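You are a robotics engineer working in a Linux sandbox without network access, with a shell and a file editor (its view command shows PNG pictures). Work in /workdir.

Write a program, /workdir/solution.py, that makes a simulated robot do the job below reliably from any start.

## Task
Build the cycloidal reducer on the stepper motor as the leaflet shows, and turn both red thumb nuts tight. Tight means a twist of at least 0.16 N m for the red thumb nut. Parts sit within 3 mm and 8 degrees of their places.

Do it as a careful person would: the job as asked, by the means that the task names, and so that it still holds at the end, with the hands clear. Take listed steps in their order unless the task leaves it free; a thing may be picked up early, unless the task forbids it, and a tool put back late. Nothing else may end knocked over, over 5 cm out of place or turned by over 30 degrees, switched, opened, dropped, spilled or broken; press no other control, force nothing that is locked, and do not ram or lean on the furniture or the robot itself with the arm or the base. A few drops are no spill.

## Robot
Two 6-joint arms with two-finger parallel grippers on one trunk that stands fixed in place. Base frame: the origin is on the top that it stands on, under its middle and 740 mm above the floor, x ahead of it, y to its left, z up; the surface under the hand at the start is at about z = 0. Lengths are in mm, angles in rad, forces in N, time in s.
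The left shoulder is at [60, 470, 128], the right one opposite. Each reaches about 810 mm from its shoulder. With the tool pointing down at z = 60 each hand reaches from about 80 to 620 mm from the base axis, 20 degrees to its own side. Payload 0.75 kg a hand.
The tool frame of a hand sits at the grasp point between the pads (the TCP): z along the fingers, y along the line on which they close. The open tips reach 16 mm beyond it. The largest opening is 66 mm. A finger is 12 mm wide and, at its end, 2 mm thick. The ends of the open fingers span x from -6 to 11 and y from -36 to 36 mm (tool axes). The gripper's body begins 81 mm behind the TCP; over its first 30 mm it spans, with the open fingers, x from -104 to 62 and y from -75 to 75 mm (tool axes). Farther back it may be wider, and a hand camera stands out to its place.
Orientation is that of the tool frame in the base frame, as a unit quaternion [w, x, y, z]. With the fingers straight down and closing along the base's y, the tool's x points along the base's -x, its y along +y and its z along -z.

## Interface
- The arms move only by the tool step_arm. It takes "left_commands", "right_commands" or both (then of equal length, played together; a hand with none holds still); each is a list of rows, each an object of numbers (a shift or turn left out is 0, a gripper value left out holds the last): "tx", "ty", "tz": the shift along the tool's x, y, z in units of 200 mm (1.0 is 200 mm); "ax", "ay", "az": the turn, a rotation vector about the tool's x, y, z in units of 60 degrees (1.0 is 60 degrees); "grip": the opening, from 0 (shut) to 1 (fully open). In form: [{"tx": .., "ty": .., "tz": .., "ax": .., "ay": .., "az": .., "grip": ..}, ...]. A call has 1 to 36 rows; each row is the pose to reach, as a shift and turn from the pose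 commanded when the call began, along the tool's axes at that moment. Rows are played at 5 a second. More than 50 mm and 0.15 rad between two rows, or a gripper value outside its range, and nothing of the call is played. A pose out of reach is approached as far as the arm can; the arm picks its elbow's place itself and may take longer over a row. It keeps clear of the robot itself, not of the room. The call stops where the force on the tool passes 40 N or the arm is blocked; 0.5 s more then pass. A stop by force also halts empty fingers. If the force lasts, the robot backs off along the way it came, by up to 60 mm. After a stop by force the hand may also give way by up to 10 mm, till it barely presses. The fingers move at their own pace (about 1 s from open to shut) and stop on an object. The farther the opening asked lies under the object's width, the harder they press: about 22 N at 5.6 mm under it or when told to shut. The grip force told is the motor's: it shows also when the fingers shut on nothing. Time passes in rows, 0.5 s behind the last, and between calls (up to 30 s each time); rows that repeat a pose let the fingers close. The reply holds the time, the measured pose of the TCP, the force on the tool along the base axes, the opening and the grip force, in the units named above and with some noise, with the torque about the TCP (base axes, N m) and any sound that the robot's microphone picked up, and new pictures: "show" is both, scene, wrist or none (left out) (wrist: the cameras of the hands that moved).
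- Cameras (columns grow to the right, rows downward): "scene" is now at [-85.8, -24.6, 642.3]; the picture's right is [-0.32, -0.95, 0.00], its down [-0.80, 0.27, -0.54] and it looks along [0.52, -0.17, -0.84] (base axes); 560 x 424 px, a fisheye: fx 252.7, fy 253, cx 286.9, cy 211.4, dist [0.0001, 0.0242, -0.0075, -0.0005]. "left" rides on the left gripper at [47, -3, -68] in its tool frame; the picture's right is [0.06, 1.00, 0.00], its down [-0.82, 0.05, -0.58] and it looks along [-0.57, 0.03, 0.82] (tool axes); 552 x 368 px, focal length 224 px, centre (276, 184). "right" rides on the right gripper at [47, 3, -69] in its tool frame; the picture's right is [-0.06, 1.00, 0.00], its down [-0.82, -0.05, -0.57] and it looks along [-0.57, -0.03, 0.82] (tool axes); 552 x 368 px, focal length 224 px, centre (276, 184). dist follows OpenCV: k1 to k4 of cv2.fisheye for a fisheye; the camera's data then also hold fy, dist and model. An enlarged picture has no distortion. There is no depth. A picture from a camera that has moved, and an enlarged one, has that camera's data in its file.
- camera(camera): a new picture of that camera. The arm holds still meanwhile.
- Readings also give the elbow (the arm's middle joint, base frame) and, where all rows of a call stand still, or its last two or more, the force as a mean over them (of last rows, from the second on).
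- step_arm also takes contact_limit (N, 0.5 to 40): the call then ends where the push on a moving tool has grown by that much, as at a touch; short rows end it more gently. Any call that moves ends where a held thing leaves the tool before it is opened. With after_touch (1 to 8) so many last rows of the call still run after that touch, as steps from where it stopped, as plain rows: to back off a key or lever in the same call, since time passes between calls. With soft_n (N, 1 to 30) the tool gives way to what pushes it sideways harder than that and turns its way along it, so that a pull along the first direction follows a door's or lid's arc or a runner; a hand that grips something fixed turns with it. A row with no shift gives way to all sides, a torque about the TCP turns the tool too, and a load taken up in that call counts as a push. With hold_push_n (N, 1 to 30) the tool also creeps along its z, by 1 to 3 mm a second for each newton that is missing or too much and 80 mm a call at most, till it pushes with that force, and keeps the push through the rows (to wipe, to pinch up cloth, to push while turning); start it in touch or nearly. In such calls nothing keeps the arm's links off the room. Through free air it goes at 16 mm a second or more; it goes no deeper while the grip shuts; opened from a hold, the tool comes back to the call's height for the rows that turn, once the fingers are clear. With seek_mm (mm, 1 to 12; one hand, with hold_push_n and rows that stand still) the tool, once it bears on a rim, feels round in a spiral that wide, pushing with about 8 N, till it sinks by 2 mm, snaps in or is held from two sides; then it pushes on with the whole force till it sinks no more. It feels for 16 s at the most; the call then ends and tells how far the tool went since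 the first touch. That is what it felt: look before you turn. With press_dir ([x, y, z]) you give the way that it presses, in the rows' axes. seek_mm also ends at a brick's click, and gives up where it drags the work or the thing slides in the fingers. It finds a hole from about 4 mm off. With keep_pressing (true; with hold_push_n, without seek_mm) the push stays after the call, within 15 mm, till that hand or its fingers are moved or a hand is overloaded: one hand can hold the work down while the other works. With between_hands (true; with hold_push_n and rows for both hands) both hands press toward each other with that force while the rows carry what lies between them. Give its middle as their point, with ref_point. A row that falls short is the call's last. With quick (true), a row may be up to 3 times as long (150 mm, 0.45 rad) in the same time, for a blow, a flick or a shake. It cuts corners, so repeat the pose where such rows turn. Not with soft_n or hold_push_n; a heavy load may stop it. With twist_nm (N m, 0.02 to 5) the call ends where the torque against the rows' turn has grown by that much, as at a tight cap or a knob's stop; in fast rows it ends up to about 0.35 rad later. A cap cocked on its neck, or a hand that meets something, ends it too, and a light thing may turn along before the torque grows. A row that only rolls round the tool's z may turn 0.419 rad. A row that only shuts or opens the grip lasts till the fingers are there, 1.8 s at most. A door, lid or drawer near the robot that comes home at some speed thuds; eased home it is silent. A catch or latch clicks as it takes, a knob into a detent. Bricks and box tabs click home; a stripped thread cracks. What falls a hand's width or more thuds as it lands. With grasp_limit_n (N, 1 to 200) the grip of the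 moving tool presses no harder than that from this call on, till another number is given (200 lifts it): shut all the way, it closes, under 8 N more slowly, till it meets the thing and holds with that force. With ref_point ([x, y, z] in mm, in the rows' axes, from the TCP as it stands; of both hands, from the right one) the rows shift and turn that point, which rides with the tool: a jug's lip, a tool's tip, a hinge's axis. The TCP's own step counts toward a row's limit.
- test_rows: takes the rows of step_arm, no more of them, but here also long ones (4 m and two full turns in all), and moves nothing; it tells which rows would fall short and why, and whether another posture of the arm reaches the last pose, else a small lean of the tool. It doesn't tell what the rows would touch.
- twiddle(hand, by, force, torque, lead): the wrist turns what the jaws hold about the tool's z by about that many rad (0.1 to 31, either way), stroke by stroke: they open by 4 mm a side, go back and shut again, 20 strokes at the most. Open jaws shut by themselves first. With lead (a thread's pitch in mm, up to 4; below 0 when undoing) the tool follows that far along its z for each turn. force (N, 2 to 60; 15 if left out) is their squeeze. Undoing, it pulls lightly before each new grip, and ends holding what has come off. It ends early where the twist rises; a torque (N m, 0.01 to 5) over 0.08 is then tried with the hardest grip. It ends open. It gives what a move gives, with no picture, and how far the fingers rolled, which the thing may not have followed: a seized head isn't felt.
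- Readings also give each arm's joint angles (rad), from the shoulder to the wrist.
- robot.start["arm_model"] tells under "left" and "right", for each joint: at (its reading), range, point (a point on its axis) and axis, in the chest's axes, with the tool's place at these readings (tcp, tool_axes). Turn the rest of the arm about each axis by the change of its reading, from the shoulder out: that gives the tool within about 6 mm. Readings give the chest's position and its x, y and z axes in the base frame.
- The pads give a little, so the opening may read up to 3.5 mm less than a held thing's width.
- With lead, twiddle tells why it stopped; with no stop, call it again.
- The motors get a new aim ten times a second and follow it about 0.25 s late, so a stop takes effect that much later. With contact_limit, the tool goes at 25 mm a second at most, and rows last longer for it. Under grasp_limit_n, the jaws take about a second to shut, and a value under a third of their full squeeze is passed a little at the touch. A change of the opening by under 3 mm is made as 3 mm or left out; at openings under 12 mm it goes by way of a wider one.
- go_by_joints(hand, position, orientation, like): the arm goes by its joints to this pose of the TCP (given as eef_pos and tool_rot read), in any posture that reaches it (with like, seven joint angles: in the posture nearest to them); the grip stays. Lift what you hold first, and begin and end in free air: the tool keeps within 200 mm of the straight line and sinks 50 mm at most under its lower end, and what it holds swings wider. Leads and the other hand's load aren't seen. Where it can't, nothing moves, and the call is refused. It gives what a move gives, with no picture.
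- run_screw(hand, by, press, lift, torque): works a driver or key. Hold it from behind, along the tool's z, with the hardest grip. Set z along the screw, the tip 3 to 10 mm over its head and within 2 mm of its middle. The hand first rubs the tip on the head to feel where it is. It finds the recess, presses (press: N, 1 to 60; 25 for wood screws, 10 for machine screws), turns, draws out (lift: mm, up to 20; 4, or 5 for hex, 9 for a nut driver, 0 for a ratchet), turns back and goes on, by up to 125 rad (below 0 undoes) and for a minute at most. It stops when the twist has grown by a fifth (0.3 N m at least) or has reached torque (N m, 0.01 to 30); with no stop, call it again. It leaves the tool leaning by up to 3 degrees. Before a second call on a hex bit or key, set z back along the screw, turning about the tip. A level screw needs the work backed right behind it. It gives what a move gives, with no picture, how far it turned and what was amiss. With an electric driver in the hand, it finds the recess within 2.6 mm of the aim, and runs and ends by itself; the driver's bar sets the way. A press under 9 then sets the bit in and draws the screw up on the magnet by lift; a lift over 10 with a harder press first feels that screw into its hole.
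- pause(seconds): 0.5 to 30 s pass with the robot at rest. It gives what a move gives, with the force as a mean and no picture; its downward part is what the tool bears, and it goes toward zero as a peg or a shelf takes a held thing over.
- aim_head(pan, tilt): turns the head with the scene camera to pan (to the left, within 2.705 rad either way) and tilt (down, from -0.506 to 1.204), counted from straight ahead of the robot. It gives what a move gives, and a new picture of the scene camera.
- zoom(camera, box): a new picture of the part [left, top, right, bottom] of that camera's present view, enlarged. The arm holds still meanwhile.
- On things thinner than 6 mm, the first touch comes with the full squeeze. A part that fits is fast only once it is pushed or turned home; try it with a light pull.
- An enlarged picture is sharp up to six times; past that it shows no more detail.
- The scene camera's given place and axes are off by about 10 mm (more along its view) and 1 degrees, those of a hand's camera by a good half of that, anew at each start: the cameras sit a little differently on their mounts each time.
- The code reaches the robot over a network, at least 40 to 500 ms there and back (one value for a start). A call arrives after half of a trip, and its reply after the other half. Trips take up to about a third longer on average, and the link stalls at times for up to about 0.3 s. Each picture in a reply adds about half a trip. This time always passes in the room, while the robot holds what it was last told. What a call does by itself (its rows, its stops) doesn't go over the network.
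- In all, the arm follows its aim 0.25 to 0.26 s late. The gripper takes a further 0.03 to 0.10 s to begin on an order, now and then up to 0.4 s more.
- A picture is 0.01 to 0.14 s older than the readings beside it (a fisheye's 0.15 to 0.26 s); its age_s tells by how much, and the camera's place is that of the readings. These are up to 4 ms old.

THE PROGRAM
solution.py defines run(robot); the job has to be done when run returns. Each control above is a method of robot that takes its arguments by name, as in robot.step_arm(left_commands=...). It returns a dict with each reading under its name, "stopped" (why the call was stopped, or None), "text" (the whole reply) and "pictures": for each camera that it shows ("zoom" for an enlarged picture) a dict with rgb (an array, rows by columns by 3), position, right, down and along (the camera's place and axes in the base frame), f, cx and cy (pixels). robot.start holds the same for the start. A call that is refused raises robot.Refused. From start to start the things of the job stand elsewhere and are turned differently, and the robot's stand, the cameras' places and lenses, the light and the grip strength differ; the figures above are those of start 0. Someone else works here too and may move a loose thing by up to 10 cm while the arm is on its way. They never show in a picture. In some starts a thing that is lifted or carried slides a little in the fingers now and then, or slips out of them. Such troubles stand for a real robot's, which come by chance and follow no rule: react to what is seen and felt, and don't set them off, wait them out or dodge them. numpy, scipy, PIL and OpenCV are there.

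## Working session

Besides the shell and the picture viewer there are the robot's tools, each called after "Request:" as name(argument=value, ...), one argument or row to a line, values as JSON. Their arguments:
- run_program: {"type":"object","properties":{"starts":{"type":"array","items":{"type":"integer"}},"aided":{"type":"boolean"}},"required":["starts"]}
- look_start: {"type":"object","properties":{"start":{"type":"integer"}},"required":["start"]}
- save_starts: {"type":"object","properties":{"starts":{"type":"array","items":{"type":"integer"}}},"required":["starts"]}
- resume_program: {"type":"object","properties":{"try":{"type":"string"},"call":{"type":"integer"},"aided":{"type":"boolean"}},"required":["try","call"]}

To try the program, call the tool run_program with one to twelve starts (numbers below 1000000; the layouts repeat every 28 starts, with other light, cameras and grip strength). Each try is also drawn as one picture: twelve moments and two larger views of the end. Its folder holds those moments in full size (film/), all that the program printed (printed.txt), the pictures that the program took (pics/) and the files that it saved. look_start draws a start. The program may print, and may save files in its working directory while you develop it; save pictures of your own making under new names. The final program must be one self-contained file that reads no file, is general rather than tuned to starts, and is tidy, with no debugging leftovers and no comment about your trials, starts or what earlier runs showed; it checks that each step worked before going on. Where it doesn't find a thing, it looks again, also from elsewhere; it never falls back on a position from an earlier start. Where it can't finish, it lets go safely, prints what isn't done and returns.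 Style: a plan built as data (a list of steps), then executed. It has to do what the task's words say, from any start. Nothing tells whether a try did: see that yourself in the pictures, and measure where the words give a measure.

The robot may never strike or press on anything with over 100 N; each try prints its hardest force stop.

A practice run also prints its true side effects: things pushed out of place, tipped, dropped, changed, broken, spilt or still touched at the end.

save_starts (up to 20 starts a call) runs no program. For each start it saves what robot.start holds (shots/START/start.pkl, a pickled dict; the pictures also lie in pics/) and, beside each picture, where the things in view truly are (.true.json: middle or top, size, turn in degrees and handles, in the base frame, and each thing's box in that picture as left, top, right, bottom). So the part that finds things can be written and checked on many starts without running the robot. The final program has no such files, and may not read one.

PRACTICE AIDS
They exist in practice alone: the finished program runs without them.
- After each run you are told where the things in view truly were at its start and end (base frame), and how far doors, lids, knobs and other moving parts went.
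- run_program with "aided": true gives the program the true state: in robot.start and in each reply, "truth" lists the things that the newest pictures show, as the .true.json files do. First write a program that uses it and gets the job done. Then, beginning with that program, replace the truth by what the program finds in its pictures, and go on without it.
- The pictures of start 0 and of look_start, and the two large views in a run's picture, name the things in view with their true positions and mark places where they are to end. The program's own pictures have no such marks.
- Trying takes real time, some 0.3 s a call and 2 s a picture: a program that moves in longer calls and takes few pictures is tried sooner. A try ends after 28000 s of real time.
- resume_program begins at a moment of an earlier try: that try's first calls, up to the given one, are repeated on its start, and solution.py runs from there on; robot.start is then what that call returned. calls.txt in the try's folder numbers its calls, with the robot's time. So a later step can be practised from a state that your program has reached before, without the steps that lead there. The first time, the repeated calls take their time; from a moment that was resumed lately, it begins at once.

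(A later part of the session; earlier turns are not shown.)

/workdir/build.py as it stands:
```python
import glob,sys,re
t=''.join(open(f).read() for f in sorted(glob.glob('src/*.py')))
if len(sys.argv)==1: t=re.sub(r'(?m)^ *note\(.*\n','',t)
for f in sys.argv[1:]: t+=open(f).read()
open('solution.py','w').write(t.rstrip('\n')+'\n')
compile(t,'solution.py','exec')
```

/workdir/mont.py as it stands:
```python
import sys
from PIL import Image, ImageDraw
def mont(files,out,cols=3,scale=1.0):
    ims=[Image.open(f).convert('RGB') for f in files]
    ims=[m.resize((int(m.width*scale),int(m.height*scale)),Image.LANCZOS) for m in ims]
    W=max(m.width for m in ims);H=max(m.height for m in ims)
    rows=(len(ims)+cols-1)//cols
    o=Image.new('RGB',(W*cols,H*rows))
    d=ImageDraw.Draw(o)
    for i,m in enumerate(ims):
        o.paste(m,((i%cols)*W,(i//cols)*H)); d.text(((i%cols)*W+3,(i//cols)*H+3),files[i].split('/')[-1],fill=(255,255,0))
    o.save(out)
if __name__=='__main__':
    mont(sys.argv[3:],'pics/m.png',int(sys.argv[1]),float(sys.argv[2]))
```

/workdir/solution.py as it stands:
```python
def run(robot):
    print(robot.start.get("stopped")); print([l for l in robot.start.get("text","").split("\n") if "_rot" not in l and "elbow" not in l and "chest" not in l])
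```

```bash
cd /workdir && python3 build.py && python3 dev/lint.py && awk 'length>120' solution.py; grep -nE "note\(|truth|open\(|pickle" solution.py; cp solution.py dev/final_v3.py; diff dev/final_v2.py dev/final_v3.py
```

```text
once: ['run']
unused in lost {'step'}
unused in get_bearings {'step'}
unused in untaught {'step'}
undefined set()
773a774
> MOTOR_BASE = np.array([45, 55, 9])      # half its depth, half its width, and its height
775d775
<                       + [(x, y, 29, 8 - PLATE_HEIGHT) for x, y in grid((-35, 0, 35), (-35, 0, 35))]
839a840
>         base = (abs(carry(inv(standing(self.motor)), points)) - MOTOR_BASE).max(1)
843c844
<         return min(clearance(points, posts), leaflet.min(), other_kit.min())
---
>         return min(clearance(points, posts), base.min(), leaflet.min(), other_kit.min())
1119,1121c1120,1121
<     def sight_pins(self, part):
<         """Looks under the flange's plate from the side, to tell how its pins stand."""
<         body, options = hand_points(FULL_GAP), []
---
>     def side_views(self, part):
>         """The poses from which the camera looks at a part from the side, each with the room round its line of sight."""
1125,1126c1125,1130
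<             if self.reaches(T) and self.bench.room(carry(T, body)) > 16:
<                 options.append((min(self.bench.room(sight, part), 25) - 2 * abs(self.posture(T)[0] - self.q).sum(), T))
---
>             if self.reaches(T) and self.bench.room(carry(T, hand_points(FULL_GAP))) > 16:
>                 yield min(self.bench.room(sight, part), 25), T
> 
>     def sight_pins(self, part):
>         """Looks under the flange's plate, to tell how its pins stand."""
>         views = [(2 * abs(self.posture(T)[0] - self.q).sum() - room, T) for room, T in self.side_views(part)]
1128c1132
<         self.travel(*(T for _, T in sorted(options, key=lambda option: -option[0])))
---
>         self.travel(*(T for _, T in sorted(views, key=lambda view: view[0])))
1163,1164d1166
<         if loose and kind is FLANGES:
<             self.sight_pins(part)
1358a1361
> MARGINS = (2.0, 0.0)                        # the room left round the open hand: as a rule, and for want of better
1477c1480
<     def grips(self, hand, part, lean=0.0):
---
>     def grips(self, hand, part, lean=0.0, margin=MARGINS[0]):
1485c1488
<             if room > 2 and clearance(beside[beside[:, 2] > 0], kind.bulk) > 0:
---
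>             if room > margin and clearance(beside[beside[:, 2] > 0], kind.bulk) > 0:
1564c1567,1579
<     def shift(self, part, suits, tilt=0.0):
---
>     def pick(self, hand, part, yaw, lean):
>         """Lets the hand take a part.  The flange's pins are looked at first, by a hand that has a good view of them."""
>         def outlook(scout):
>             return min(sum(room > 0 for room, _ in scout.side_views(part)), 3) + CHANCE.normal(0, self.troubles)
> 
>         if part.kind is FLANGES and part.stage == LOOSE:
>             scout = max(sorted(self.hands, key=lambda other: other is not hand), key=outlook)
>             self.take_turn(scout)
>             scout.sight_pins(part)
>         self.take_turn(hand)
>         hand.pick(part, yaw, lean)
> 
>     def shift(self, part, suits, tilt=0.0, margin=MARGINS[0]):
1568c1583
<                  for merit, yaw in sorted(self.grips(hand, part, lean))[-2:]]
---
>                  for merit, yaw in sorted(self.grips(hand, part, lean, margin))[-2:]]
1575,1576c1590
<                     self.take_turn(hand)
<                     hand.pick(part, yaw, lean)
---
>                     self.pick(hand, part, yaw, lean)
1588c1602,1603
<         if not (any(self.shift(part, lambda moved: any(self.deliveries([moved], goals))) for part in parts)
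---
>         if not (any(self.shift(part, lambda moved: any(self.deliveries([moved], goals)), 0.0, margin)
>                     for margin in MARGINS for part in parts)
1636,1637c1651
<         self.take_turn(hand)
<         hand.pick(part, yaw, 0.0)
---
>         self.pick(hand, part, yaw, 0.0)
```

Request:
run_program(
  starts=[24,25,26,27,120,121,122,123,124,125,126,127],
  aided=false,
)

```text
start 24: the program ran to its end; ended at 1216 s after 811 calls; force stops 0; side effects: none; picture: runs/046_start24/film.png
truly, at the start (base frame, mm): roller middle [243.0, 49.0, 8.0], turned -43.0 degrees; roller middle [284.0, 220.0, 8.0], turned 146.0 degrees; roller middle [225.0, 205.0, 8.0], turned 55.0 degrees; roller middle [274.0, 162.0, 8.0], turned -69.0 degrees; lobed disc middle [394.0, 265.0, 10.0], turned 98.0 degrees; output flange middle [441.0, 137.0, 24.0], turned -130.0 degrees; cover middle [270.0, -168.0, 8.0], turned -154.0 degrees; red thumb nut middle [214.0, -7.0, 7.0], turned 21.0 degrees; red thumb nut middle [427.0, -325.0, 7.0], turned -21.0 degrees; leaflet middle [607.0, 13.0, 133.0], turned -88.0 degrees; brass thumb nut middle [315.0, 375.0, 7.0], turned 90.0 degrees; brass thumb nut middle [255.0, 375.0, 7.0], turned 90.0 degrees; toothed rack middle [320.0, 476.0, 16.0], turned 86.0 degrees; cover plate middle [405.0, 475.0, 9.0], turned -2.0 degrees; toothed rack middle [244.0, 475.0, 16.0], turned -87.0 degrees
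truly, at the end (base frame, mm): roller middle [354.0, -10.0, 68.0], turned -85.0 degrees; roller middle [295.0, 36.0, 68.0], turned 25.0 degrees; roller middle [368.0, 20.0, 68.0], turned 154.0 degrees; roller middle [322.0, 57.0, 68.0], turned -171.0 degrees; roller middle [353.0, 50.0, 68.0], turned -26.0 degrees; lobed disc middle [334.0, 20.0, 70.0], turned 120.0 degrees; output flange middle [330.0, 20.0, 87.0], turned -60.0 degrees; cover middle [330.0, 20.0, 94.0], turned -90.0 degrees; red thumb nut middle [330.0, 76.0, 97.0], turned -149.0 degrees; red thumb nut middle [330.0, -36.0, 97.0], turned 117.0 degrees; brass thumb nut middle [315.0, 375.0, 7.0], turned 90.0 degrees; brass thumb nut middle [255.0, 375.0, 7.0], turned 90.0 degrees; toothed rack middle [320.0, 476.0, 16.0], turned 86.0 degrees; toothed rack middle [244.0, 475.0, 16.0], turned -87.0 degrees; cover plate middle [405.0, 475.0, 9.0], turned -2.0 degrees; leaflet middle [593.0, 640.0, 133.0], turned -90.0 degrees
The left hand has tightened a nut with 0.28 N m.
The right hand has tightened a nut with 0.19 N m.
The reducer is built, and both nuts are tight.

start 25: the program ran to its end; ended at 381 s after 264 calls; force stops 0; side effects: none; picture: runs/046_start25/film.png
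truly, at the start (base frame, mm): roller middle [350.0, 88.0, 8.0], turned 23.0 degrees; roller middle [291.0, 124.0, 8.0], turned -21.0 degrees; roller middle [435.0, 87.0, 8.0], turned 165.0 degrees; roller middle [280.0, -133.0, 8.0], turned 153.0 degrees; roller middle [464.0, 55.0, 8.0], turned 148.0 degrees; lobed disc middle [370.0, 250.0, 10.0], turned -163.0 degrees; output flange middle [68.0, -131.0, 24.0], turned -91.0 degrees; cover middle [353.0, -275.0, 8.0], turned 96.0 degrees; red thumb nut middle [275.0, 56.0, 7.0], turned -94.0 degrees; red thumb nut middle [388.0, -141.0, 7.0], turned -20.0 degrees; brass thumb nut middle [315.0, 325.0, 7.0], turned 90.0 degrees; brass thumb nut middle [255.0, 325.0, 7.0], turned 90.0 degrees; leaflet middle [604.0, 16.0, 133.0], turned -88.0 degrees; toothed rack middle [321.0, 425.0, 16.0], turned 86.0 degrees; cover plate middle [405.0, 425.0, 9.0], turned -2.0 degrees; toothed rack middle [245.0, 424.0, 16.0], turned -87.0 degrees
truly, at the end (base frame, mm): roller middle [400.0, 53.0, 8.0], turned 12.0 degrees; roller middle [295.0, -13.0, 68.0], turned -37.0 degrees; roller middle [354.0, 0.0, 68.0], turned 54.0 degrees; roller middle [321.0, 7.0, 68.0], turned -76.0 degrees; roller middle [296.0, -47.0, 68.0], turned 9.0 degrees; roller middle [368.0, -30.0, 68.0], turned 93.0 degrees; roller middle [321.0, -67.0, 68.0], turned -90.0 degrees; lobed disc middle [370.0, 250.0, 10.0], turned -163.0 degrees; output flange middle [68.0, -131.0, 24.0], turned -91.0 degrees; cover middle [353.0, -275.0, 8.0], turned 96.0 degrees; red thumb nut middle [319.0, 94.0, 7.0], turned -17.0 degrees; red thumb nut middle [388.0, -141.0, 7.0], turned -20.0 degrees; toothed rack middle [245.0, 424.0, 16.0], turned -87.0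 degrees; toothed rack middle [321.0, 425.0, 16.0], turned 86.0 degrees; brass thumb nut middle [255.0, 325.0, 7.0], turned 90.0 degrees; brass thumb nut middle [315.0, 325.0, 7.0], turned 90.0 degrees
Trouble while trying to slide the seven rollers onto the pins: the roller is not where it was.
Trouble while trying to slide the seven rollers onto the pins: no roller can be reached.
Trouble while trying to slide the seven rollers onto the pins: no roller can be reached.
Trouble while trying to slide the seven rollers onto the pins: no roller can be reached.
Trouble while trying to slide the seven rollers onto the pins: no roller can be reached.
Trouble while trying to slide the seven rollers onto the pins: no roller can be reached.
Trouble while trying to slide the seven rollers onto the pins: no roller can be reached.
Trouble while trying to slide the seven rollers onto the pins: no roller can be reached.
Not done: slide the seven rollers onto the pins.
Not done: set the lobed disc on the cam.
Not done: set the output flange's pins into the disc.
Not done: lay the cover over the flange and the studs.
Not done: start both red thumb nuts on the studs.
Not done: turn both red thumb nuts tight.

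start 26: the program ran to its end; ended at 1144 s after 696 calls; force stops 0; side effects: none; picture: runs/046_start26/film.png
truly, at the start (base frame, mm): roller middle [119.0, 116.0, 8.0], turned 134.0 degrees; roller middle [218.0, 179.0, 8.0], turned -128.0 degrees; roller middle [355.0, 143.0, 8.0], turned -5.0 degrees; roller middle [385.0, -127.0, 8.0], turned 73.0 degrees; lobed disc middle [310.0, -111.0, 10.0], turned -150.0 degrees; output flange middle [153.0, -213.0, 24.0], turned -162.0 degrees; cover middle [329.0, -276.0, 8.0], turned -128.0 degrees; red thumb nut middle [122.0, -124.0, 7.0], turned -81.0 degrees; red thumb nut middle [366.0, 21.0, 7.0], turned -54.0 degrees; leaflet middle [552.0, -1.0, 133.0], turned -86.0 degrees; brass thumb nut middle [265.0, 375.0, 7.0], turned 90.0 degrees; brass thumb nut middle [205.0, 375.0, 7.0], turned 90.0 degrees
truly, at the end (base frame, mm): roller middle [245.0, 36.0, 68.0], turned 56.0 degrees; roller middle [303.0, 50.0, 68.0], turned 154.0 degrees; roller middle [271.0, 58.0, 68.0], turned -52.0 degrees; roller middle [246.0, 4.0, 68.0], turned -125.0 degrees; roller middle [318.0, 20.0, 68.0], turned 19.0 degrees; roller middle [271.0, -17.0, 68.0], turned 128.0 degrees; roller middle [304.0, -10.0, 68.0], turned -27.0 degrees; lobed disc middle [282.0, 20.0, 70.0], turned -120.0 degrees; output flange middle [281.0, 20.0, 87.0], turned -60.0 degrees; cover middle [280.0, 21.0, 94.0], turned -91.0 degrees; red thumb nut middle [280.0, -36.0, 97.0], turned 88.0 degrees; red thumb nut middle [280.0, 76.0, 97.0], turned 146.0 degrees; brass thumb nut middle [265.0, 375.0, 7.0], turned 90.0 degrees; toothed rack middle [270.0, 476.0, 16.0], turned 86.0 degrees; brass thumb nut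 middle [205.0, 375.0, 7.0], turned 90.0 degrees; cover plate middle [355.0, 475.0, 9.0], turned -2.0 degrees
The left hand has tightened a nut with 0.28 N m.
The right hand has tightened a nut with 0.28 N m.
The reducer is built, and both nuts are tight.

start 27: the program ran to its end; ended at 1322 s after 794 calls; force stops 0; side effects: none; picture: runs/046_start27/film.png
truly, at the start (base frame, mm): roller middle [459.0, -30.0, 8.0], turned -180.0 degrees; roller middle [421.0, 88.0, 8.0], turned 0.0 degrees; roller middle [276.0, 189.0, 8.0], turned -69.0 degrees; roller middle [230.0, 231.0, 8.0], turned 137.0 degrees; roller middle [230.0, -156.0, 8.0], turned -133.0 degrees; roller middle [401.0, 158.0, 8.0], turned -86.0 degrees; lobed disc middle [107.0, -81.0, 10.0], turned -95.0 degrees; output flange middle [259.0, 38.0, 24.0], turned -150.0 degrees; cover middle [292.0, -326.0, 8.0], turned -137.0 degrees; red thumb nut middle [270.0, -170.0, 7.0], turned -53.0 degrees; red thumb nut middle [440.0, 7.0, 7.0], turned -106.0 degrees; brass thumb nut middle [315.0, 325.0, 7.0], turned 90.0 degrees; brass thumb nut middle [255.0, 325.0, 7.0], turned 90.0 degrees; toothed rack middle [320.0, 426.0, 16.0], turned 86.0 degrees; leaflet middle [606.0, -80.0, 133.0], turned -88.0 degrees; cover plate middle [405.0, 425.0, 9.0], turned -2.0 degrees
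truly, at the end (base frame, mm): roller middle [354.0, 0.0, 68.0], turned -90.0 degrees; roller middle [354.0, -60.0, 68.0], turned 89.0 degrees; roller middle [296.0, -13.0, 68.0], turned 156.0 degrees; roller middle [321.0, -67.0, 68.0], turned -132.0 degrees; roller middle [368.0, -29.0, 68.0], turned 113.0 degrees; roller middle [322.0, 7.0, 68.0], turned 20.0 degrees; lobed disc middle [333.0, -29.0, 70.0], turned -60.0 degrees; output flange middle [330.0, -30.0, 87.0], turned -179.0 degrees; cover middle [330.0, -30.0, 94.0], turned -91.0 degrees; red thumb nut middle [330.0, -86.0, 97.0], turned 86.0 degrees; red thumb nut middle [330.0, 26.0, 97.0], turned -34.0 degrees; toothed rack middle [320.0, 426.0, 16.0], turned 86.0 degrees; toothed rack middle [244.0, 425.0, 16.0], turned -87.0 degrees; brass thumb nut middle [315.0, 325.0, 7.0], turned 90.0 degrees; brass thumb nut middle [255.0, 325.0, 7.0], turned 90.0 degrees; cover plate middle [405.0, 425.0, 9.0], turned -2.0 degrees
Trouble while trying to start both red thumb nuts on the studs: the red thumb nut is not where it was.
The right hand has tightened a nut with 0.29 N m.
The left hand has tightened a nut with 0.28 N m.
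The reducer is built, and both nuts are tight.

start 120: the program ran to its end; ended at 1278 s after 738 calls; force stops 0; side effects: none; picture: runs/046_start120/film.png
truly, at the start (base frame, mm): roller middle [208.0, -89.0, 8.0], turned 81.0 degrees; roller middle [285.0, 217.0, 8.0], turned -3.0 degrees; roller middle [202.0, 35.0, 8.0], turned -55.0 degrees; roller middle [199.0, -1.0, 8.0], turned -45.0 degrees; roller middle [400.0, 119.0, 8.0], turned 116.0 degrees; roller middle [403.0, 162.0, 8.0], turned 10.0 degrees; lobed disc middle [187.0, 181.0, 10.0], turned -96.0 degrees; output flange middle [151.0, -155.0, 24.0], turned -62.0 degrees; cover middle [334.0, -153.0, 8.0], turned -96.0 degrees; red thumb nut middle [202.0, -249.0, 7.0], turned 113.0 degrees; red thumb nut middle [424.0, -39.0, 7.0], turned -89.0 degrees; leaflet middle [557.0, -19.0, 133.0], turned -88.0 degrees; brass thumb nut middle [265.0, 375.0, 7.0], turned 90.0 degrees; brass thumb nut middle [205.0, 375.0, 7.0], turned 90.0 degrees; toothed rack middle [271.0, 475.0, 16.0], turned 86.0 degrees
truly, at the end (base frame, mm): roller middle [271.0, -17.0, 68.0], turned 145.0 degrees; roller middle [304.0, 50.0, 68.0], turned 87.0 degrees; roller middle [271.0, 58.0, 68.0], turned -159.0 degrees; roller middle [304.0, -10.0, 68.0], turned 18.0 degrees; roller middle [246.0, 37.0, 68.0], turned -94.0 degrees; roller middle [318.0, 20.0, 68.0], turned -173.0 degrees; lobed disc middle [283.0, 20.0, 70.0], turned 0.0 degrees; output flange middle [280.0, 20.0, 87.0], turned 180.0 degrees; cover middle [281.0, 21.0, 94.0], turned -90.0 degrees; red thumb nut middle [280.0, -36.0, 97.0], turned -134.0 degrees; red thumb nut middle [280.0, 76.0, 97.0], turned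 54.0 degrees; brass thumb nut middle [265.0, 375.0, 7.0], turned 90.0 degrees; toothed rack middle [271.0, 475.0, 16.0], turned 86.0 degrees; brass thumb nut middle [205.0, 375.0, 7.0], turned 90.0 degrees; cover plate middle [355.0, 475.0, 9.0], turned -2.0 degrees; toothed rack middle [195.0, 474.0, 16.0], turned -87.0 degrees
Trouble while trying to slide the seven rollers onto the pins: the left hand does not settle.
The left hand has tightened a nut with 0.29 N m.
The right hand has tightened a nut with 0.27 N m.
The reducer is built, and both nuts are tight.

start 121: the program ran to its end; ended at 1192 s after 740 calls; force stops 0; side effects: none; picture: runs/046_start121/film.png
truly, at the start (base frame, mm): roller middle [315.0, 164.0, 8.0], turned 89.0 degrees; roller middle [392.0, 150.0, 8.0], turned 25.0 degrees; roller middle [323.0, 280.0, 8.0], turned -32.0 degrees; roller middle [398.0, -7.0, 8.0], turned -94.0 degrees; lobed disc middle [181.0, -66.0, 10.0], turned 9.0 degrees; output flange middle [80.0, -216.0, 24.0], turned 2.0 degrees; cover middle [369.0, -215.0, 8.0], turned 49.0 degrees; red thumb nut middle [297.0, -326.0, 7.0], turned -19.0 degrees; red thumb nut middle [173.0, 2.0, 7.0], turned 78.0 degrees; leaflet middle [566.0, 53.0, 133.0], turned -89.0 degrees; brass thumb nut middle [265.0, 375.0, 7.0], turned 90.0 degrees; brass thumb nut middle [205.0, 375.0, 7.0], turned 90.0 degrees; toothed rack middle [270.0, 476.0, 16.0], turned 86.0 degrees; cover plate middle [355.0, 475.0, 9.0], turned -2.0 degrees; toothed rack middle [194.0, 475.0, 16.0], turned -87.0 degrees
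truly, at the end (base frame, mm): roller middle [304.0, -10.0, 68.0], turned -109.0 degrees; roller middle [271.0, -17.0, 68.0], turned 84.0 degrees; roller middle [304.0, 50.0, 68.0], turned 129.0 degrees; roller middle [271.0, 57.0, 68.0], turned 37.0 degrees; roller middle [246.0, 37.0, 68.0], turned 96.0 degrees; roller middle [318.0, 20.0, 68.0], turned -155.0 degrees; lobed disc middle [282.0, 20.0, 70.0], turned -60.0 degrees; output flange middle [280.0, 21.0, 87.0], turned 120.0 degrees; cover middle [280.0, 21.0, 94.0], turned 90.0 degrees; red thumb nut middle [280.0, -36.0, 97.0], turned 87.0 degrees; red thumb nut middle [280.0, 76.0, 97.0], turned -125.0 degrees; brass thumb nut middle [265.0, 375.0, 7.0], turned 90.0 degrees; toothed rack middle [270.0, 476.0, 16.0], turned 86.0 degrees; brass thumb nut middle [205.0, 375.0, 7.0], turned 90.0 degrees; cover plate middle [355.0, 475.0, 9.0], turned -2.0 degrees; toothed rack middle [194.0, 475.0, 16.0], turned -87.0 degrees
The left hand has tightened a nut with 0.27 N m.
The right hand has tightened a nut with 0.26 N m.
The reducer is built, and both nuts are tight.

start 122: the program ran to its end; ended at 1254 s after 749 calls; force stops 0; side effects: none; picture: runs/046_start122/film.png
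truly, at the start (base frame, mm): roller middle [228.0, 186.0, 8.0], turned -85.0 degrees; roller middle [423.0, 38.0, 8.0], turned 167.0 degrees; roller middle [403.0, 144.0, 8.0], turned -92.0 degrees; roller middle [286.0, 298.0, 8.0], turned 6.0 degrees; roller middle [223.0, 223.0, 8.0], turned 29.0 degrees; roller middle [390.0, 54.0, 8.0], turned 14.0 degrees; lobed disc middle [300.0, 121.0, 10.0], turned 3.0 degrees; output flange middle [152.0, -42.0, 24.0], turned -155.0 degrees; cover middle [373.0, -112.0, 8.0], turned 171.0 degrees; red thumb nut middle [393.0, -24.0, 7.0], turned -11.0 degrees; red thumb nut middle [286.0, -349.0, 7.0], turned -86.0 degrees; brass thumb nut middle [265.0, 375.0, 7.0], turned 90.0 degrees; brass thumb nut middle [205.0, 375.0, 7.0], turned 90.0 degrees; toothed rack middle [270.0, 476.0, 16.0], turned 86.0 degrees; leaflet middle [568.0, 52.0, 133.0], turned -89.0 degrees; cover plate middle [355.0, 475.0, 9.0], turned -2.0 degrees
truly, at the end (base frame, mm): roller middle [245.0, 37.0, 68.0], turned 97.0 degrees; roller middle [271.0, -17.0, 68.0], turned 173.0 degrees; roller middle [318.0, 20.0, 68.0], turned -19.0 degrees; roller middle [303.0, -10.0, 68.0], turned -36.0 degrees; roller middle [271.0, 58.0, 68.0], turned 112.0 degrees; roller middle [304.0, 50.0, 68.0], turned 179.0 degrees; roller middle [246.0, 4.0, 68.0], turned -99.0 degrees; lobed disc middle [283.0, 21.0, 70.0], turned 120.0 degrees; output flange middle [280.0, 20.0, 87.0], turned -122.0 degrees; cover middle [280.0, 20.0, 94.0], turned -90.0 degrees; red thumb nut middle [280.0, 76.0, 97.0], turned -156.0 degrees; red thumb nut middle [280.0, -36.0, 97.0], turned -12.0 degrees; toothed rack middle [270.0, 476.0, 16.0], turned 86.0 degrees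; brass thumb nut middle [265.0, 375.0, 7.0], turned 90.0 degrees; cover plate middle [355.0, 475.0, 9.0], turned -2.0 degrees; brass thumb nut middle [205.0, 375.0, 7.0], turned 90.0 degrees
The left hand has tightened a nut with 0.26 N m.
The right hand has tightened a nut with 0.23 N m.
The reducer is built, and both nuts are tight.

start 123: the program ran to its end; ended at 1479 s after 853 calls; force stops 0; side effects: none; picture: runs/046_start123/film.png
truly, at the start (base frame, mm): roller middle [434.0, -126.0, 8.0], turned -37.0 degrees; roller middle [326.0, 225.0, 8.0], turned -51.0 degrees; roller middle [293.0, 87.0, 8.0], turned 103.0 degrees; lobed disc middle [420.0, 194.0, 10.0], turned 150.0 degrees; output flange middle [434.0, 9.0, 24.0], turned -8.0 degrees; cover middle [361.0, -180.0, 8.0], turned 92.0 degrees; red thumb nut middle [476.0, -313.0, 7.0], turned 86.0 degrees; red thumb nut middle [431.0, -67.0, 7.0], turned 116.0 degrees; brass thumb nut middle [315.0, 325.0, 7.0], turned 90.0 degrees; brass thumb nut middle [255.0, 325.0, 7.0], turned 90.0 degrees; leaflet middle [601.0, -61.0, 133.0], turned -88.0 degrees; toothed rack middle [321.0, 425.0, 16.0], turned 86.0 degrees; cover plate middle [405.0, 425.0, 9.0], turned -2.0 degrees; toothed rack middle [245.0, 424.0, 16.0], turned -87.0 degrees
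truly, at the end (base frame, mm): roller middle [322.0, 7.0, 68.0], turned -50.0 degrees; roller middle [368.0, -30.0, 68.0], turned -99.0 degrees; roller middle [296.0, -47.0, 68.0], turned 5.0 degrees; roller middle [295.0, -13.0, 68.0], turned 141.0 degrees; roller middle [322.0, -68.0, 68.0], turned 39.0 degrees; roller middle [354.0, -60.0, 68.0], turned -143.0 degrees; roller middle [353.0, 0.0, 68.0], turned 75.0 degrees; lobed disc middle [334.0, -30.0, 70.0], turned -60.0 degrees; output flange middle [330.0, -30.0, 87.0], turned 0.0 degrees; cover middle [330.0, -29.0, 94.0], turned 90.0 degrees; red thumb nut middle [330.0, -86.0, 97.0], turned -102.0 degrees; red thumb nut middle [330.0, 26.0, 97.0], turned -57.0 degrees; toothed rack middle [321.0, 425.0, 16.0], turned 86.0 degrees; brass thumb nut middle [315.0, 325.0, 7.0], turned 90.0 degrees; toothed rack middle [245.0, 424.0, 16.0], turned -87.0 degrees; brass thumb nut middle [255.0, 325.0, 7.0], turned 90.0 degrees
Trouble while trying to set the output flange's pins into the disc: the left arm was stopped on its way.
The right hand has tightened a nut with 0.28 N m.
The left hand has tightened a nut with 0.31 N m.
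The reducer is built, and both nuts are tight.

start 124: the program ran to its end; ended at 1401 s after 804 calls; force stops 0; side effects: none; picture: runs/046_start124/film.png
truly, at the start (base frame, mm): roller middle [434.0, -19.0, 8.0], turned -155.0 degrees; roller middle [377.0, 144.0, 8.0], turned 67.0 degrees; roller middle [250.0, 22.0, 8.0], turned 162.0 degrees; roller middle [206.0, 64.0, 8.0], turned 138.0 degrees; roller middle [303.0, 159.0, 8.0], turned -136.0 degrees; roller middle [291.0, 214.0, 8.0], turned -130.0 degrees; roller middle [364.0, 104.0, 8.0], turned -81.0 degrees; lobed disc middle [360.0, 251.0, 10.0], turned -5.0 degrees; output flange middle [387.0, -88.0, 24.0], turned 168.0 degrees; cover middle [212.0, -281.0, 8.0], turned -71.0 degrees; red thumb nut middle [243.0, -68.0, 7.0], turned 93.0 degrees; red thumb nut middle [177.0, -159.0, 7.0], turned 122.0 degrees; leaflet middle [562.0, 83.0, 133.0], turned -91.0 degrees; brass thumb nut middle [315.0, 375.0, 7.0], turned 90.0 degrees; brass thumb nut middle [255.0, 375.0, 7.0], turned 90.0 degrees; toothed rack middle [321.0, 475.0, 16.0], turned 86.0 degrees
truly, at the end (base frame, mm): roller middle [354.0, -9.0, 68.0], turned -34.0 degrees; roller middle [353.0, 50.0, 68.0], turned -157.0 degrees; roller middle [321.0, -17.0, 68.0], turned 82.0 degrees; roller middle [296.0, 3.0, 68.0], turned 46.0 degrees; roller middle [321.0, 57.0, 68.0], turned -53.0 degrees; roller middle [368.0, 20.0, 68.0], turned -103.0 degrees; roller middle [295.0, 36.0, 68.0], turned -158.0 degrees; lobed disc middle [333.0, 20.0, 70.0], turned 60.0 degrees; output flange middle [329.0, 20.0, 87.0], turned 1.0 degrees; cover middle [330.0, 19.0, 94.0], turned 91.0 degrees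; red thumb nut middle [330.0, 76.0, 97.0], turned -82.0 degrees; red thumb nut middle [330.0, -36.0, 97.0], turned -139.0 degrees; brass thumb nut middle [255.0, 375.0, 7.0], turned 90.0 degrees; brass thumb nut middle [315.0, 375.0, 7.0], turned 90.0 degrees; toothed rack middle [321.0, 475.0, 16.0], turned 86.0 degrees; toothed rack middle [245.0, 474.0, 16.0], turned -87.0 degrees
The left hand has tightened a nut with 0.27 N m.
Trouble while trying to turn both red thumb nuts tight: the right hand does not settle round the nut.
The right hand has tightened a nut with 0.30 N m.
The reducer is built, and both nuts are tight.

start 125: the program ran to its end; ended at 1299 s after 823 calls; force stops 0; side effects: none; picture: runs/046_start125/film.png
truly, at the start (base frame, mm): roller middle [402.0, -70.0, 8.0], turned 139.0 degrees; roller middle [389.0, 82.0, 8.0], turned -117.0 degrees; roller middle [248.0, -65.0, 8.0], turned -28.0 degrees; roller middle [417.0, 193.0, 8.0], turned 136.0 degrees; lobed disc middle [283.0, 214.0, 10.0], turned -158.0 degrees; output flange middle [263.0, -291.0, 24.0], turned -178.0 degrees; cover middle [368.0, -189.0, 8.0], turned -91.0 degrees; red thumb nut middle [123.0, 34.0, 7.0], turned -129.0 degrees; red thumb nut middle [121.0, -286.0, 7.0], turned 180.0 degrees; leaflet middle [546.0, -48.0, 133.0], turned -94.0 degrees; brass thumb nut middle [265.0, 375.0, 7.0], turned 90.0 degrees; brass thumb nut middle [205.0, 375.0, 7.0], turned 90.0 degrees; toothed rack middle [270.0, 476.0, 16.0], turned 86.0 degrees
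truly, at the end (base frame, mm): roller middle [304.0, -10.0, 68.0], turned 130.0 degrees; roller middle [246.0, 36.0, 68.0], turned 18.0 degrees; roller middle [272.0, 57.0, 68.0], turned 136.0 degrees; roller middle [272.0, -17.0, 68.0], turned 38.0 degrees; roller middle [318.0, 20.0, 68.0], turned -66.0 degrees; roller middle [303.0, 50.0, 68.0], turned 21.0 degrees; lobed disc middle [283.0, 19.0, 70.0], turned -120.0 degrees; output flange middle [280.0, 20.0, 87.0], turned 60.0 degrees; cover middle [280.0, 20.0, 94.0], turned -90.0 degrees; red thumb nut middle [280.0, 76.0, 97.0], turned -74.0 degrees; red thumb nut middle [280.0, -36.0, 97.0], turned 123.0 degrees; brass thumb nut middle [265.0, 375.0, 7.0], turned 90.0 degrees; toothed rack middle [270.0, 476.0, 16.0], turned 86.0 degrees; brass thumb nut middle [205.0, 375.0, 7.0], turned 90.0 degrees; cover plate middle [355.0, 475.0, 9.0], turned -2.0 degrees; toothed rack middle [194.0, 475.0, 16.0], turned -87.0 degrees
Trouble while trying to slide the seven rollers onto the pins: the roller is not where it was.
Trouble while trying to set the output flange's pins into the disc: the right arm was stopped on its way.
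The left hand has tightened a nut with 0.27 N m.
The right hand has tightened a nut with 0.29 N m.
The reducer is built, and both nuts are tight.

start 126: the program ran to its end; ended at 1118 s after 725 calls; force stops 0; side effects: none; picture: runs/046_start126/film.png
truly, at the start (base frame, mm): roller middle [292.0, -94.0, 8.0], turned -142.0 degrees; roller middle [282.0, 108.0, 8.0], turned 14.0 degrees; roller middle [264.0, 332.0, 8.0], turned -122.0 degrees; roller middle [241.0, 148.0, 8.0], turned 7.0 degrees; lobed disc middle [366.0, 204.0, 10.0], turned 20.0 degrees; output flange middle [158.0, 147.0, 24.0], turned -140.0 degrees; cover middle [140.0, -63.0, 8.0], turned -123.0 degrees; red thumb nut middle [416.0, 48.0, 7.0], turned 17.0 degrees; red thumb nut middle [388.0, -59.0, 7.0], turned -82.0 degrees; brass thumb nut middle [315.0, 375.0, 7.0], turned 90.0 degrees; brass thumb nut middle [255.0, 375.0, 7.0], turned 90.0 degrees; toothed rack middle [321.0, 475.0, 16.0], turned 86.0 degrees; cover plate middle [405.0, 475.0, 9.0], turned -2.0 degrees; toothed rack middle [245.0, 474.0, 16.0], turned -87.0 degrees; leaflet middle [574.0, 82.0, 133.0], turned -90.0 degrees
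truly, at the end (base frame, mm): roller middle [296.0, 3.0, 68.0], turned -4.0 degrees; roller middle [354.0, -10.0, 68.0], turned 158.0 degrees; roller middle [321.0, -17.0, 68.0], turned -8.0 degrees; roller middle [295.0, 37.0, 68.0], turned 133.0 degrees; roller middle [353.0, 50.0, 68.0], turned -145.0 degrees; roller middle [368.0, 20.0, 68.0], turned 69.0 degrees; roller middle [321.0, 57.0, 68.0], turned 138.0 degrees; lobed disc middle [333.0, 19.0, 70.0], turned 60.0 degrees; output flange middle [330.0, 20.0, 87.0], turned 120.0 degrees; cover middle [330.0, 19.0, 94.0], turned 90.0 degrees; red thumb nut middle [330.0, 76.0, 97.0], turned 2.0 degrees; red thumb nut middle [330.0, -36.0, 97.0], turned -88.0 degrees; brass thumb nut middle [315.0, 375.0, 7.0], turned 90.0 degrees; brass thumb nut middle [255.0, 375.0, 7.0], turned 90.0 degrees; toothed rack middle [321.0, 475.0, 16.0], turned 86.0 degrees; toothed rack middle [245.0, 474.0, 16.0], turned -87.0 degrees
The left hand has tightened a nut with 0.28 N m.
The right hand has tightened a nut with 0.26 N m.
The reducer is built, and both nuts are tight.

start 127: the program ran to its end; ended at 1360 s after 775 calls; force stops 0; side effects: none; picture: runs/046_start127/film.png
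truly, at the start (base frame, mm): roller middle [439.0, 159.0, 8.0], turned 45.0 degrees; roller middle [406.0, 137.0, 8.0], turned -70.0 degrees; roller middle [421.0, 72.0, 8.0], turned 167.0 degrees; roller middle [94.0, 187.0, 8.0], turned 42.0 degrees; lobed disc middle [281.0, 131.0, 10.0], turned -156.0 degrees; output flange middle [172.0, -292.0, 24.0], turned 82.0 degrees; cover middle [377.0, -122.0, 8.0], turned -175.0 degrees; red thumb nut middle [457.0, 3.0, 7.0], turned 32.0 degrees; red thumb nut middle [250.0, -101.0, 7.0], turned -84.0 degrees; leaflet middle [613.0, 29.0, 133.0], turned -91.0 degrees; brass thumb nut middle [315.0, 375.0, 7.0], turned 90.0 degrees; brass thumb nut middle [255.0, 375.0, 7.0], turned 90.0 degrees; toothed rack middle [321.0, 475.0, 16.0], turned 86.0 degrees
truly, at the end (base frame, mm): roller middle [296.0, 37.0, 68.0], turned -80.0 degrees; roller middle [296.0, 3.0, 68.0], turned -101.0 degrees; roller middle [321.0, 57.0, 68.0], turned 36.0 degrees; roller middle [354.0, 50.0, 68.0], turned -110.0 degrees; roller middle [321.0, -17.0, 68.0], turned -173.0 degrees; roller middle [368.0, 20.0, 68.0], turned 114.0 degrees; roller middle [354.0, -10.0, 68.0], turned 113.0 degrees; lobed disc middle [333.0, 20.0, 70.0], turned -120.0 degrees; output flange middle [330.0, 20.0, 87.0], turned -120.0 degrees; cover middle [330.0, 20.0, 94.0], turned 90.0 degrees; red thumb nut middle [330.0, 76.0, 97.0], turned 99.0 degrees; red thumb nut middle [330.0, -36.0, 97.0], turned 72.0 degrees; brass thumb nut middle [315.0, 375.0, 7.0], turned 90.0 degrees; toothed rack middle [321.0, 475.0, 16.0], turned 86.0 degrees; brass thumb nut middle [255.0, 375.0, 7.0], turned 90.0 degrees; toothed rack middle [245.0, 474.0, 16.0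], turned -87.0 degrees
Trouble while trying to slide the seven rollers onto the pins: the roller is not where it was.
Trouble while trying to lay the cover over the flange and the studs: the left arm was stopped on its way.
The left hand has tightened a nut with 0.26 N m.
The right hand has tightened a nut with 0.27 N m.
The reducer is built, and both nuts are tight.
```

```bash
cd /workdir; grep -v step_arm runs/046_start25/calls.txt | tr '\n' ';' | sed 's/ s / /g' | cut -c1-3000; ls runs/046_start25/pics | grep png | tr '\n' ' '
```

```text
1 1.6 go_by_joints;2 3.2 go_by_joints;3 4.6 aim_head;4 4.9 zoom;5 5.7 zoom;6 6.2 zoom;7 8.1 zoom;8 8.4 zoom;9 9.3 camera;11 13.9 camera;13 18.1 camera;16 25.2 camera;18 29.3 camera;20 34.2 camera;22 38.7 camera;24 43.1 camera;27 50.1 camera;29 54.1 camera;31 58.6 camera;32 59.0 zoom;34 60.8 camera;35 61.2 zoom;39 65.6 camera;40 66.0 zoom;42 71.3 camera;43 71.8 zoom;45 73.4 camera;46 74.0 zoom;50 78.8 camera;51 79.3 zoom;54 83.5 camera;55 83.9 zoom;58 92.2 camera;59 92.6 zoom;61 94.4 camera;62 94.8 zoom;67 100.4 camera;68 100.7 zoom;71 108.9 camera;72 109.5 zoom;75 112.3 camera;76 112.8 zoom;80 117.7 camera;81 118.3 zoom;84 121.6 camera;85 122.1 zoom;88 130.1 camera;89 130.5 zoom;91 132.3 camera;92 132.7 zoom;96 137.5 camera;97 137.8 zoom;100 145.5 camera;101 146.0 zoom;104 148.8 camera;105 149.3 zoom;109 154.0 camera;110 154.6 zoom;113 158.0 camera;114 158.4 zoom;116 164.2 camera;117 164.7 zoom;119 166.7 camera;120 167.1 zoom;124 171.7 camera;125 172.0 zoom;127 177.8 camera;128 178.4 zoom;130 180.0 camera;131 180.5 zoom;135 185.3 camera;136 185.8 zoom;139 189.1 camera;140 189.6 zoom;143 199.9 camera;144 200.3 zoom;146 202.2 camera;147 202.6 zoom;151 207.2 camera;152 207.6 zoom;154 213.7 camera;155 214.2 zoom;157 215.9 camera;158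 216.4 zoom;162 221.2 camera;163 221.8 zoom;166 225.6 camera;167 226.2 zoom;171 239.2 camera;172 239.6 zoom;174 241.5 camera;175 241.9 zoom;181 248.8 camera;182 249.2 zoom;185 257.6 camera;186 257.9 zoom;194 276.2 camera;195 276.6 zoom;197 278.4 camera;198 278.8 zoom;202 283.6 camera;203 283.9 zoom;206 291.9 camera;207 292.4 zoom;210 295.3 camera;211 295.8 zoom;215 300.6 camera;216 301.2 zoom;219 305.1 camera;220 305.6 zoom;223 316.4 camera;226 322.6 camera;227 322.9 zoom;228 323.3 zoom;230 336.9 camera;231 337.4 zoom;233 339.2 camera;237 343.9 camera;240 352.4 camera;247 364.7 camera;248 365.0 zoom;249 365.4 zoom;250 367.7 camera;251 368.1 zoom;252 368.4 zoom;253 370.8 camera;254 371.1 zoom;255 371.4 zoom;256 373.8 camera;257 374.2 zoom;258 374.6 zoom;259 376.8 camera;260 377.2 zoom;261 377.5 zoom;262 379.6 camera;263 380.0 zoom;264 380.3 zoom;
000_left.png 000_right.png 000_scene.png 003_scene.png 004_zoom.png 005_zoom.png 006_zoom.png 007_zoom.png 008_zoom.png 009_left.png 012_left.png 014_left.png 018_left.png 021_left.png 023_right.png 026_right.png 029_right.png 033_right.png 035_right.png 038_right.png 039_zoom.png 042_right.png 043_zoom.png 047_right.png 049_zoom.png 052_right.png 053_zoom.png 055_right.png 056_zoom.png 061_right.png 062_zoom.png 066_right.png 067_zoom.png 071_left.png 072_zoom.png 075_left.png 076_zoom.png 082_left.png 083_zoom.png 087_left.png 088_zoom.png 091_left.png 092_zoom.png 097_left.png 098_zoom.png 102_left.png 103_zoom.png 107_left.png 108_zoom.png 110_left.png 111_zoom.png 116_left.png 117_zoom.png 121_left.png 122_zoom.png 125_left.png 126_zoom.png 131_left.png 132_zoom.png 135_left.png 136_zoom.png 139_left.png 140_zoom.png 142_left.png 143_zoom.png 147_left.png 148_zoom.png 151_left.png 152_zoom.png 154_left.png 155_zoom.png 159_left.png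 160_zoom.png 164_left.png 165_zoom.png 169_right.png 170_zoom.png 172_right.png 173_zoom.png 177_right.png 178_zoom.png 181_right.png 182_zoom.png 184_right.png 185_zoom.png 189_right.png 190_zoom.png 194_right.png 195_zoom.png 200_left.png 201_zoom.png 203_left.png 204_zoom.png 210_left.png 211_zoom.png 215_left.png 216_zoom.png 225_right.png 226_zoom.png 228_right.png 229_zoom.png 234_right.png 235_zoom.png 238_right.png 239_zoom.png 242_right.png 243_zoom.png 248_right.png 249_zoom.png 252_right.png 253_zoom.png 257_left.png 260_scene.png 261_zoom.png 262_zoom.png 264_left.png 265_zoom.png 267_left.png 272_left.png 275_left.png 283_scene.png 284_zoom.png 285_zoom.png 286_scene.png 287_zoom.png 288_zoom.png 289_scene.png 290_zoom.png 291_zoom.png 292_scene.png 293_zoom.png 294_zoom.png 295_scene.png 296_zoom.png 297_zoom.png 298_scene.png 299_zoom.png 300_zoom.png 
```

View /workdir/runs/046_start25/film.png

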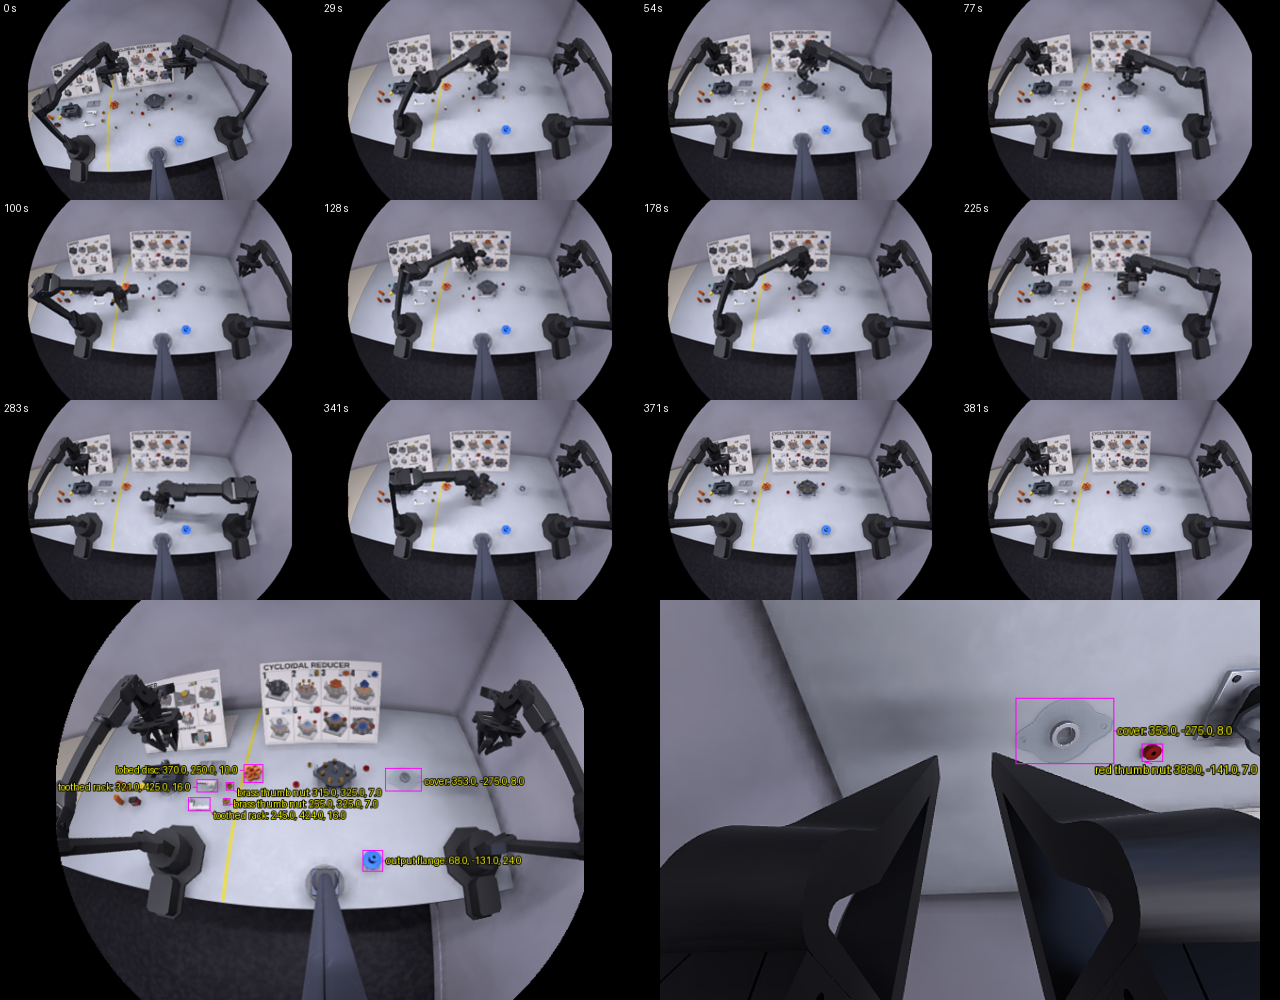

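```bash
cd /workdir && P=runs/046_start25/pics; python3 mont.py 3 0.85 $P/007_zoom.png $P/257_left.png $P/261_zoom.png $P/264_left.png $P/265_zoom.png $P/267_left.png $P/272_left.png $P/275_left.png $P/299_zoom.png
```

```text
(no output)
```

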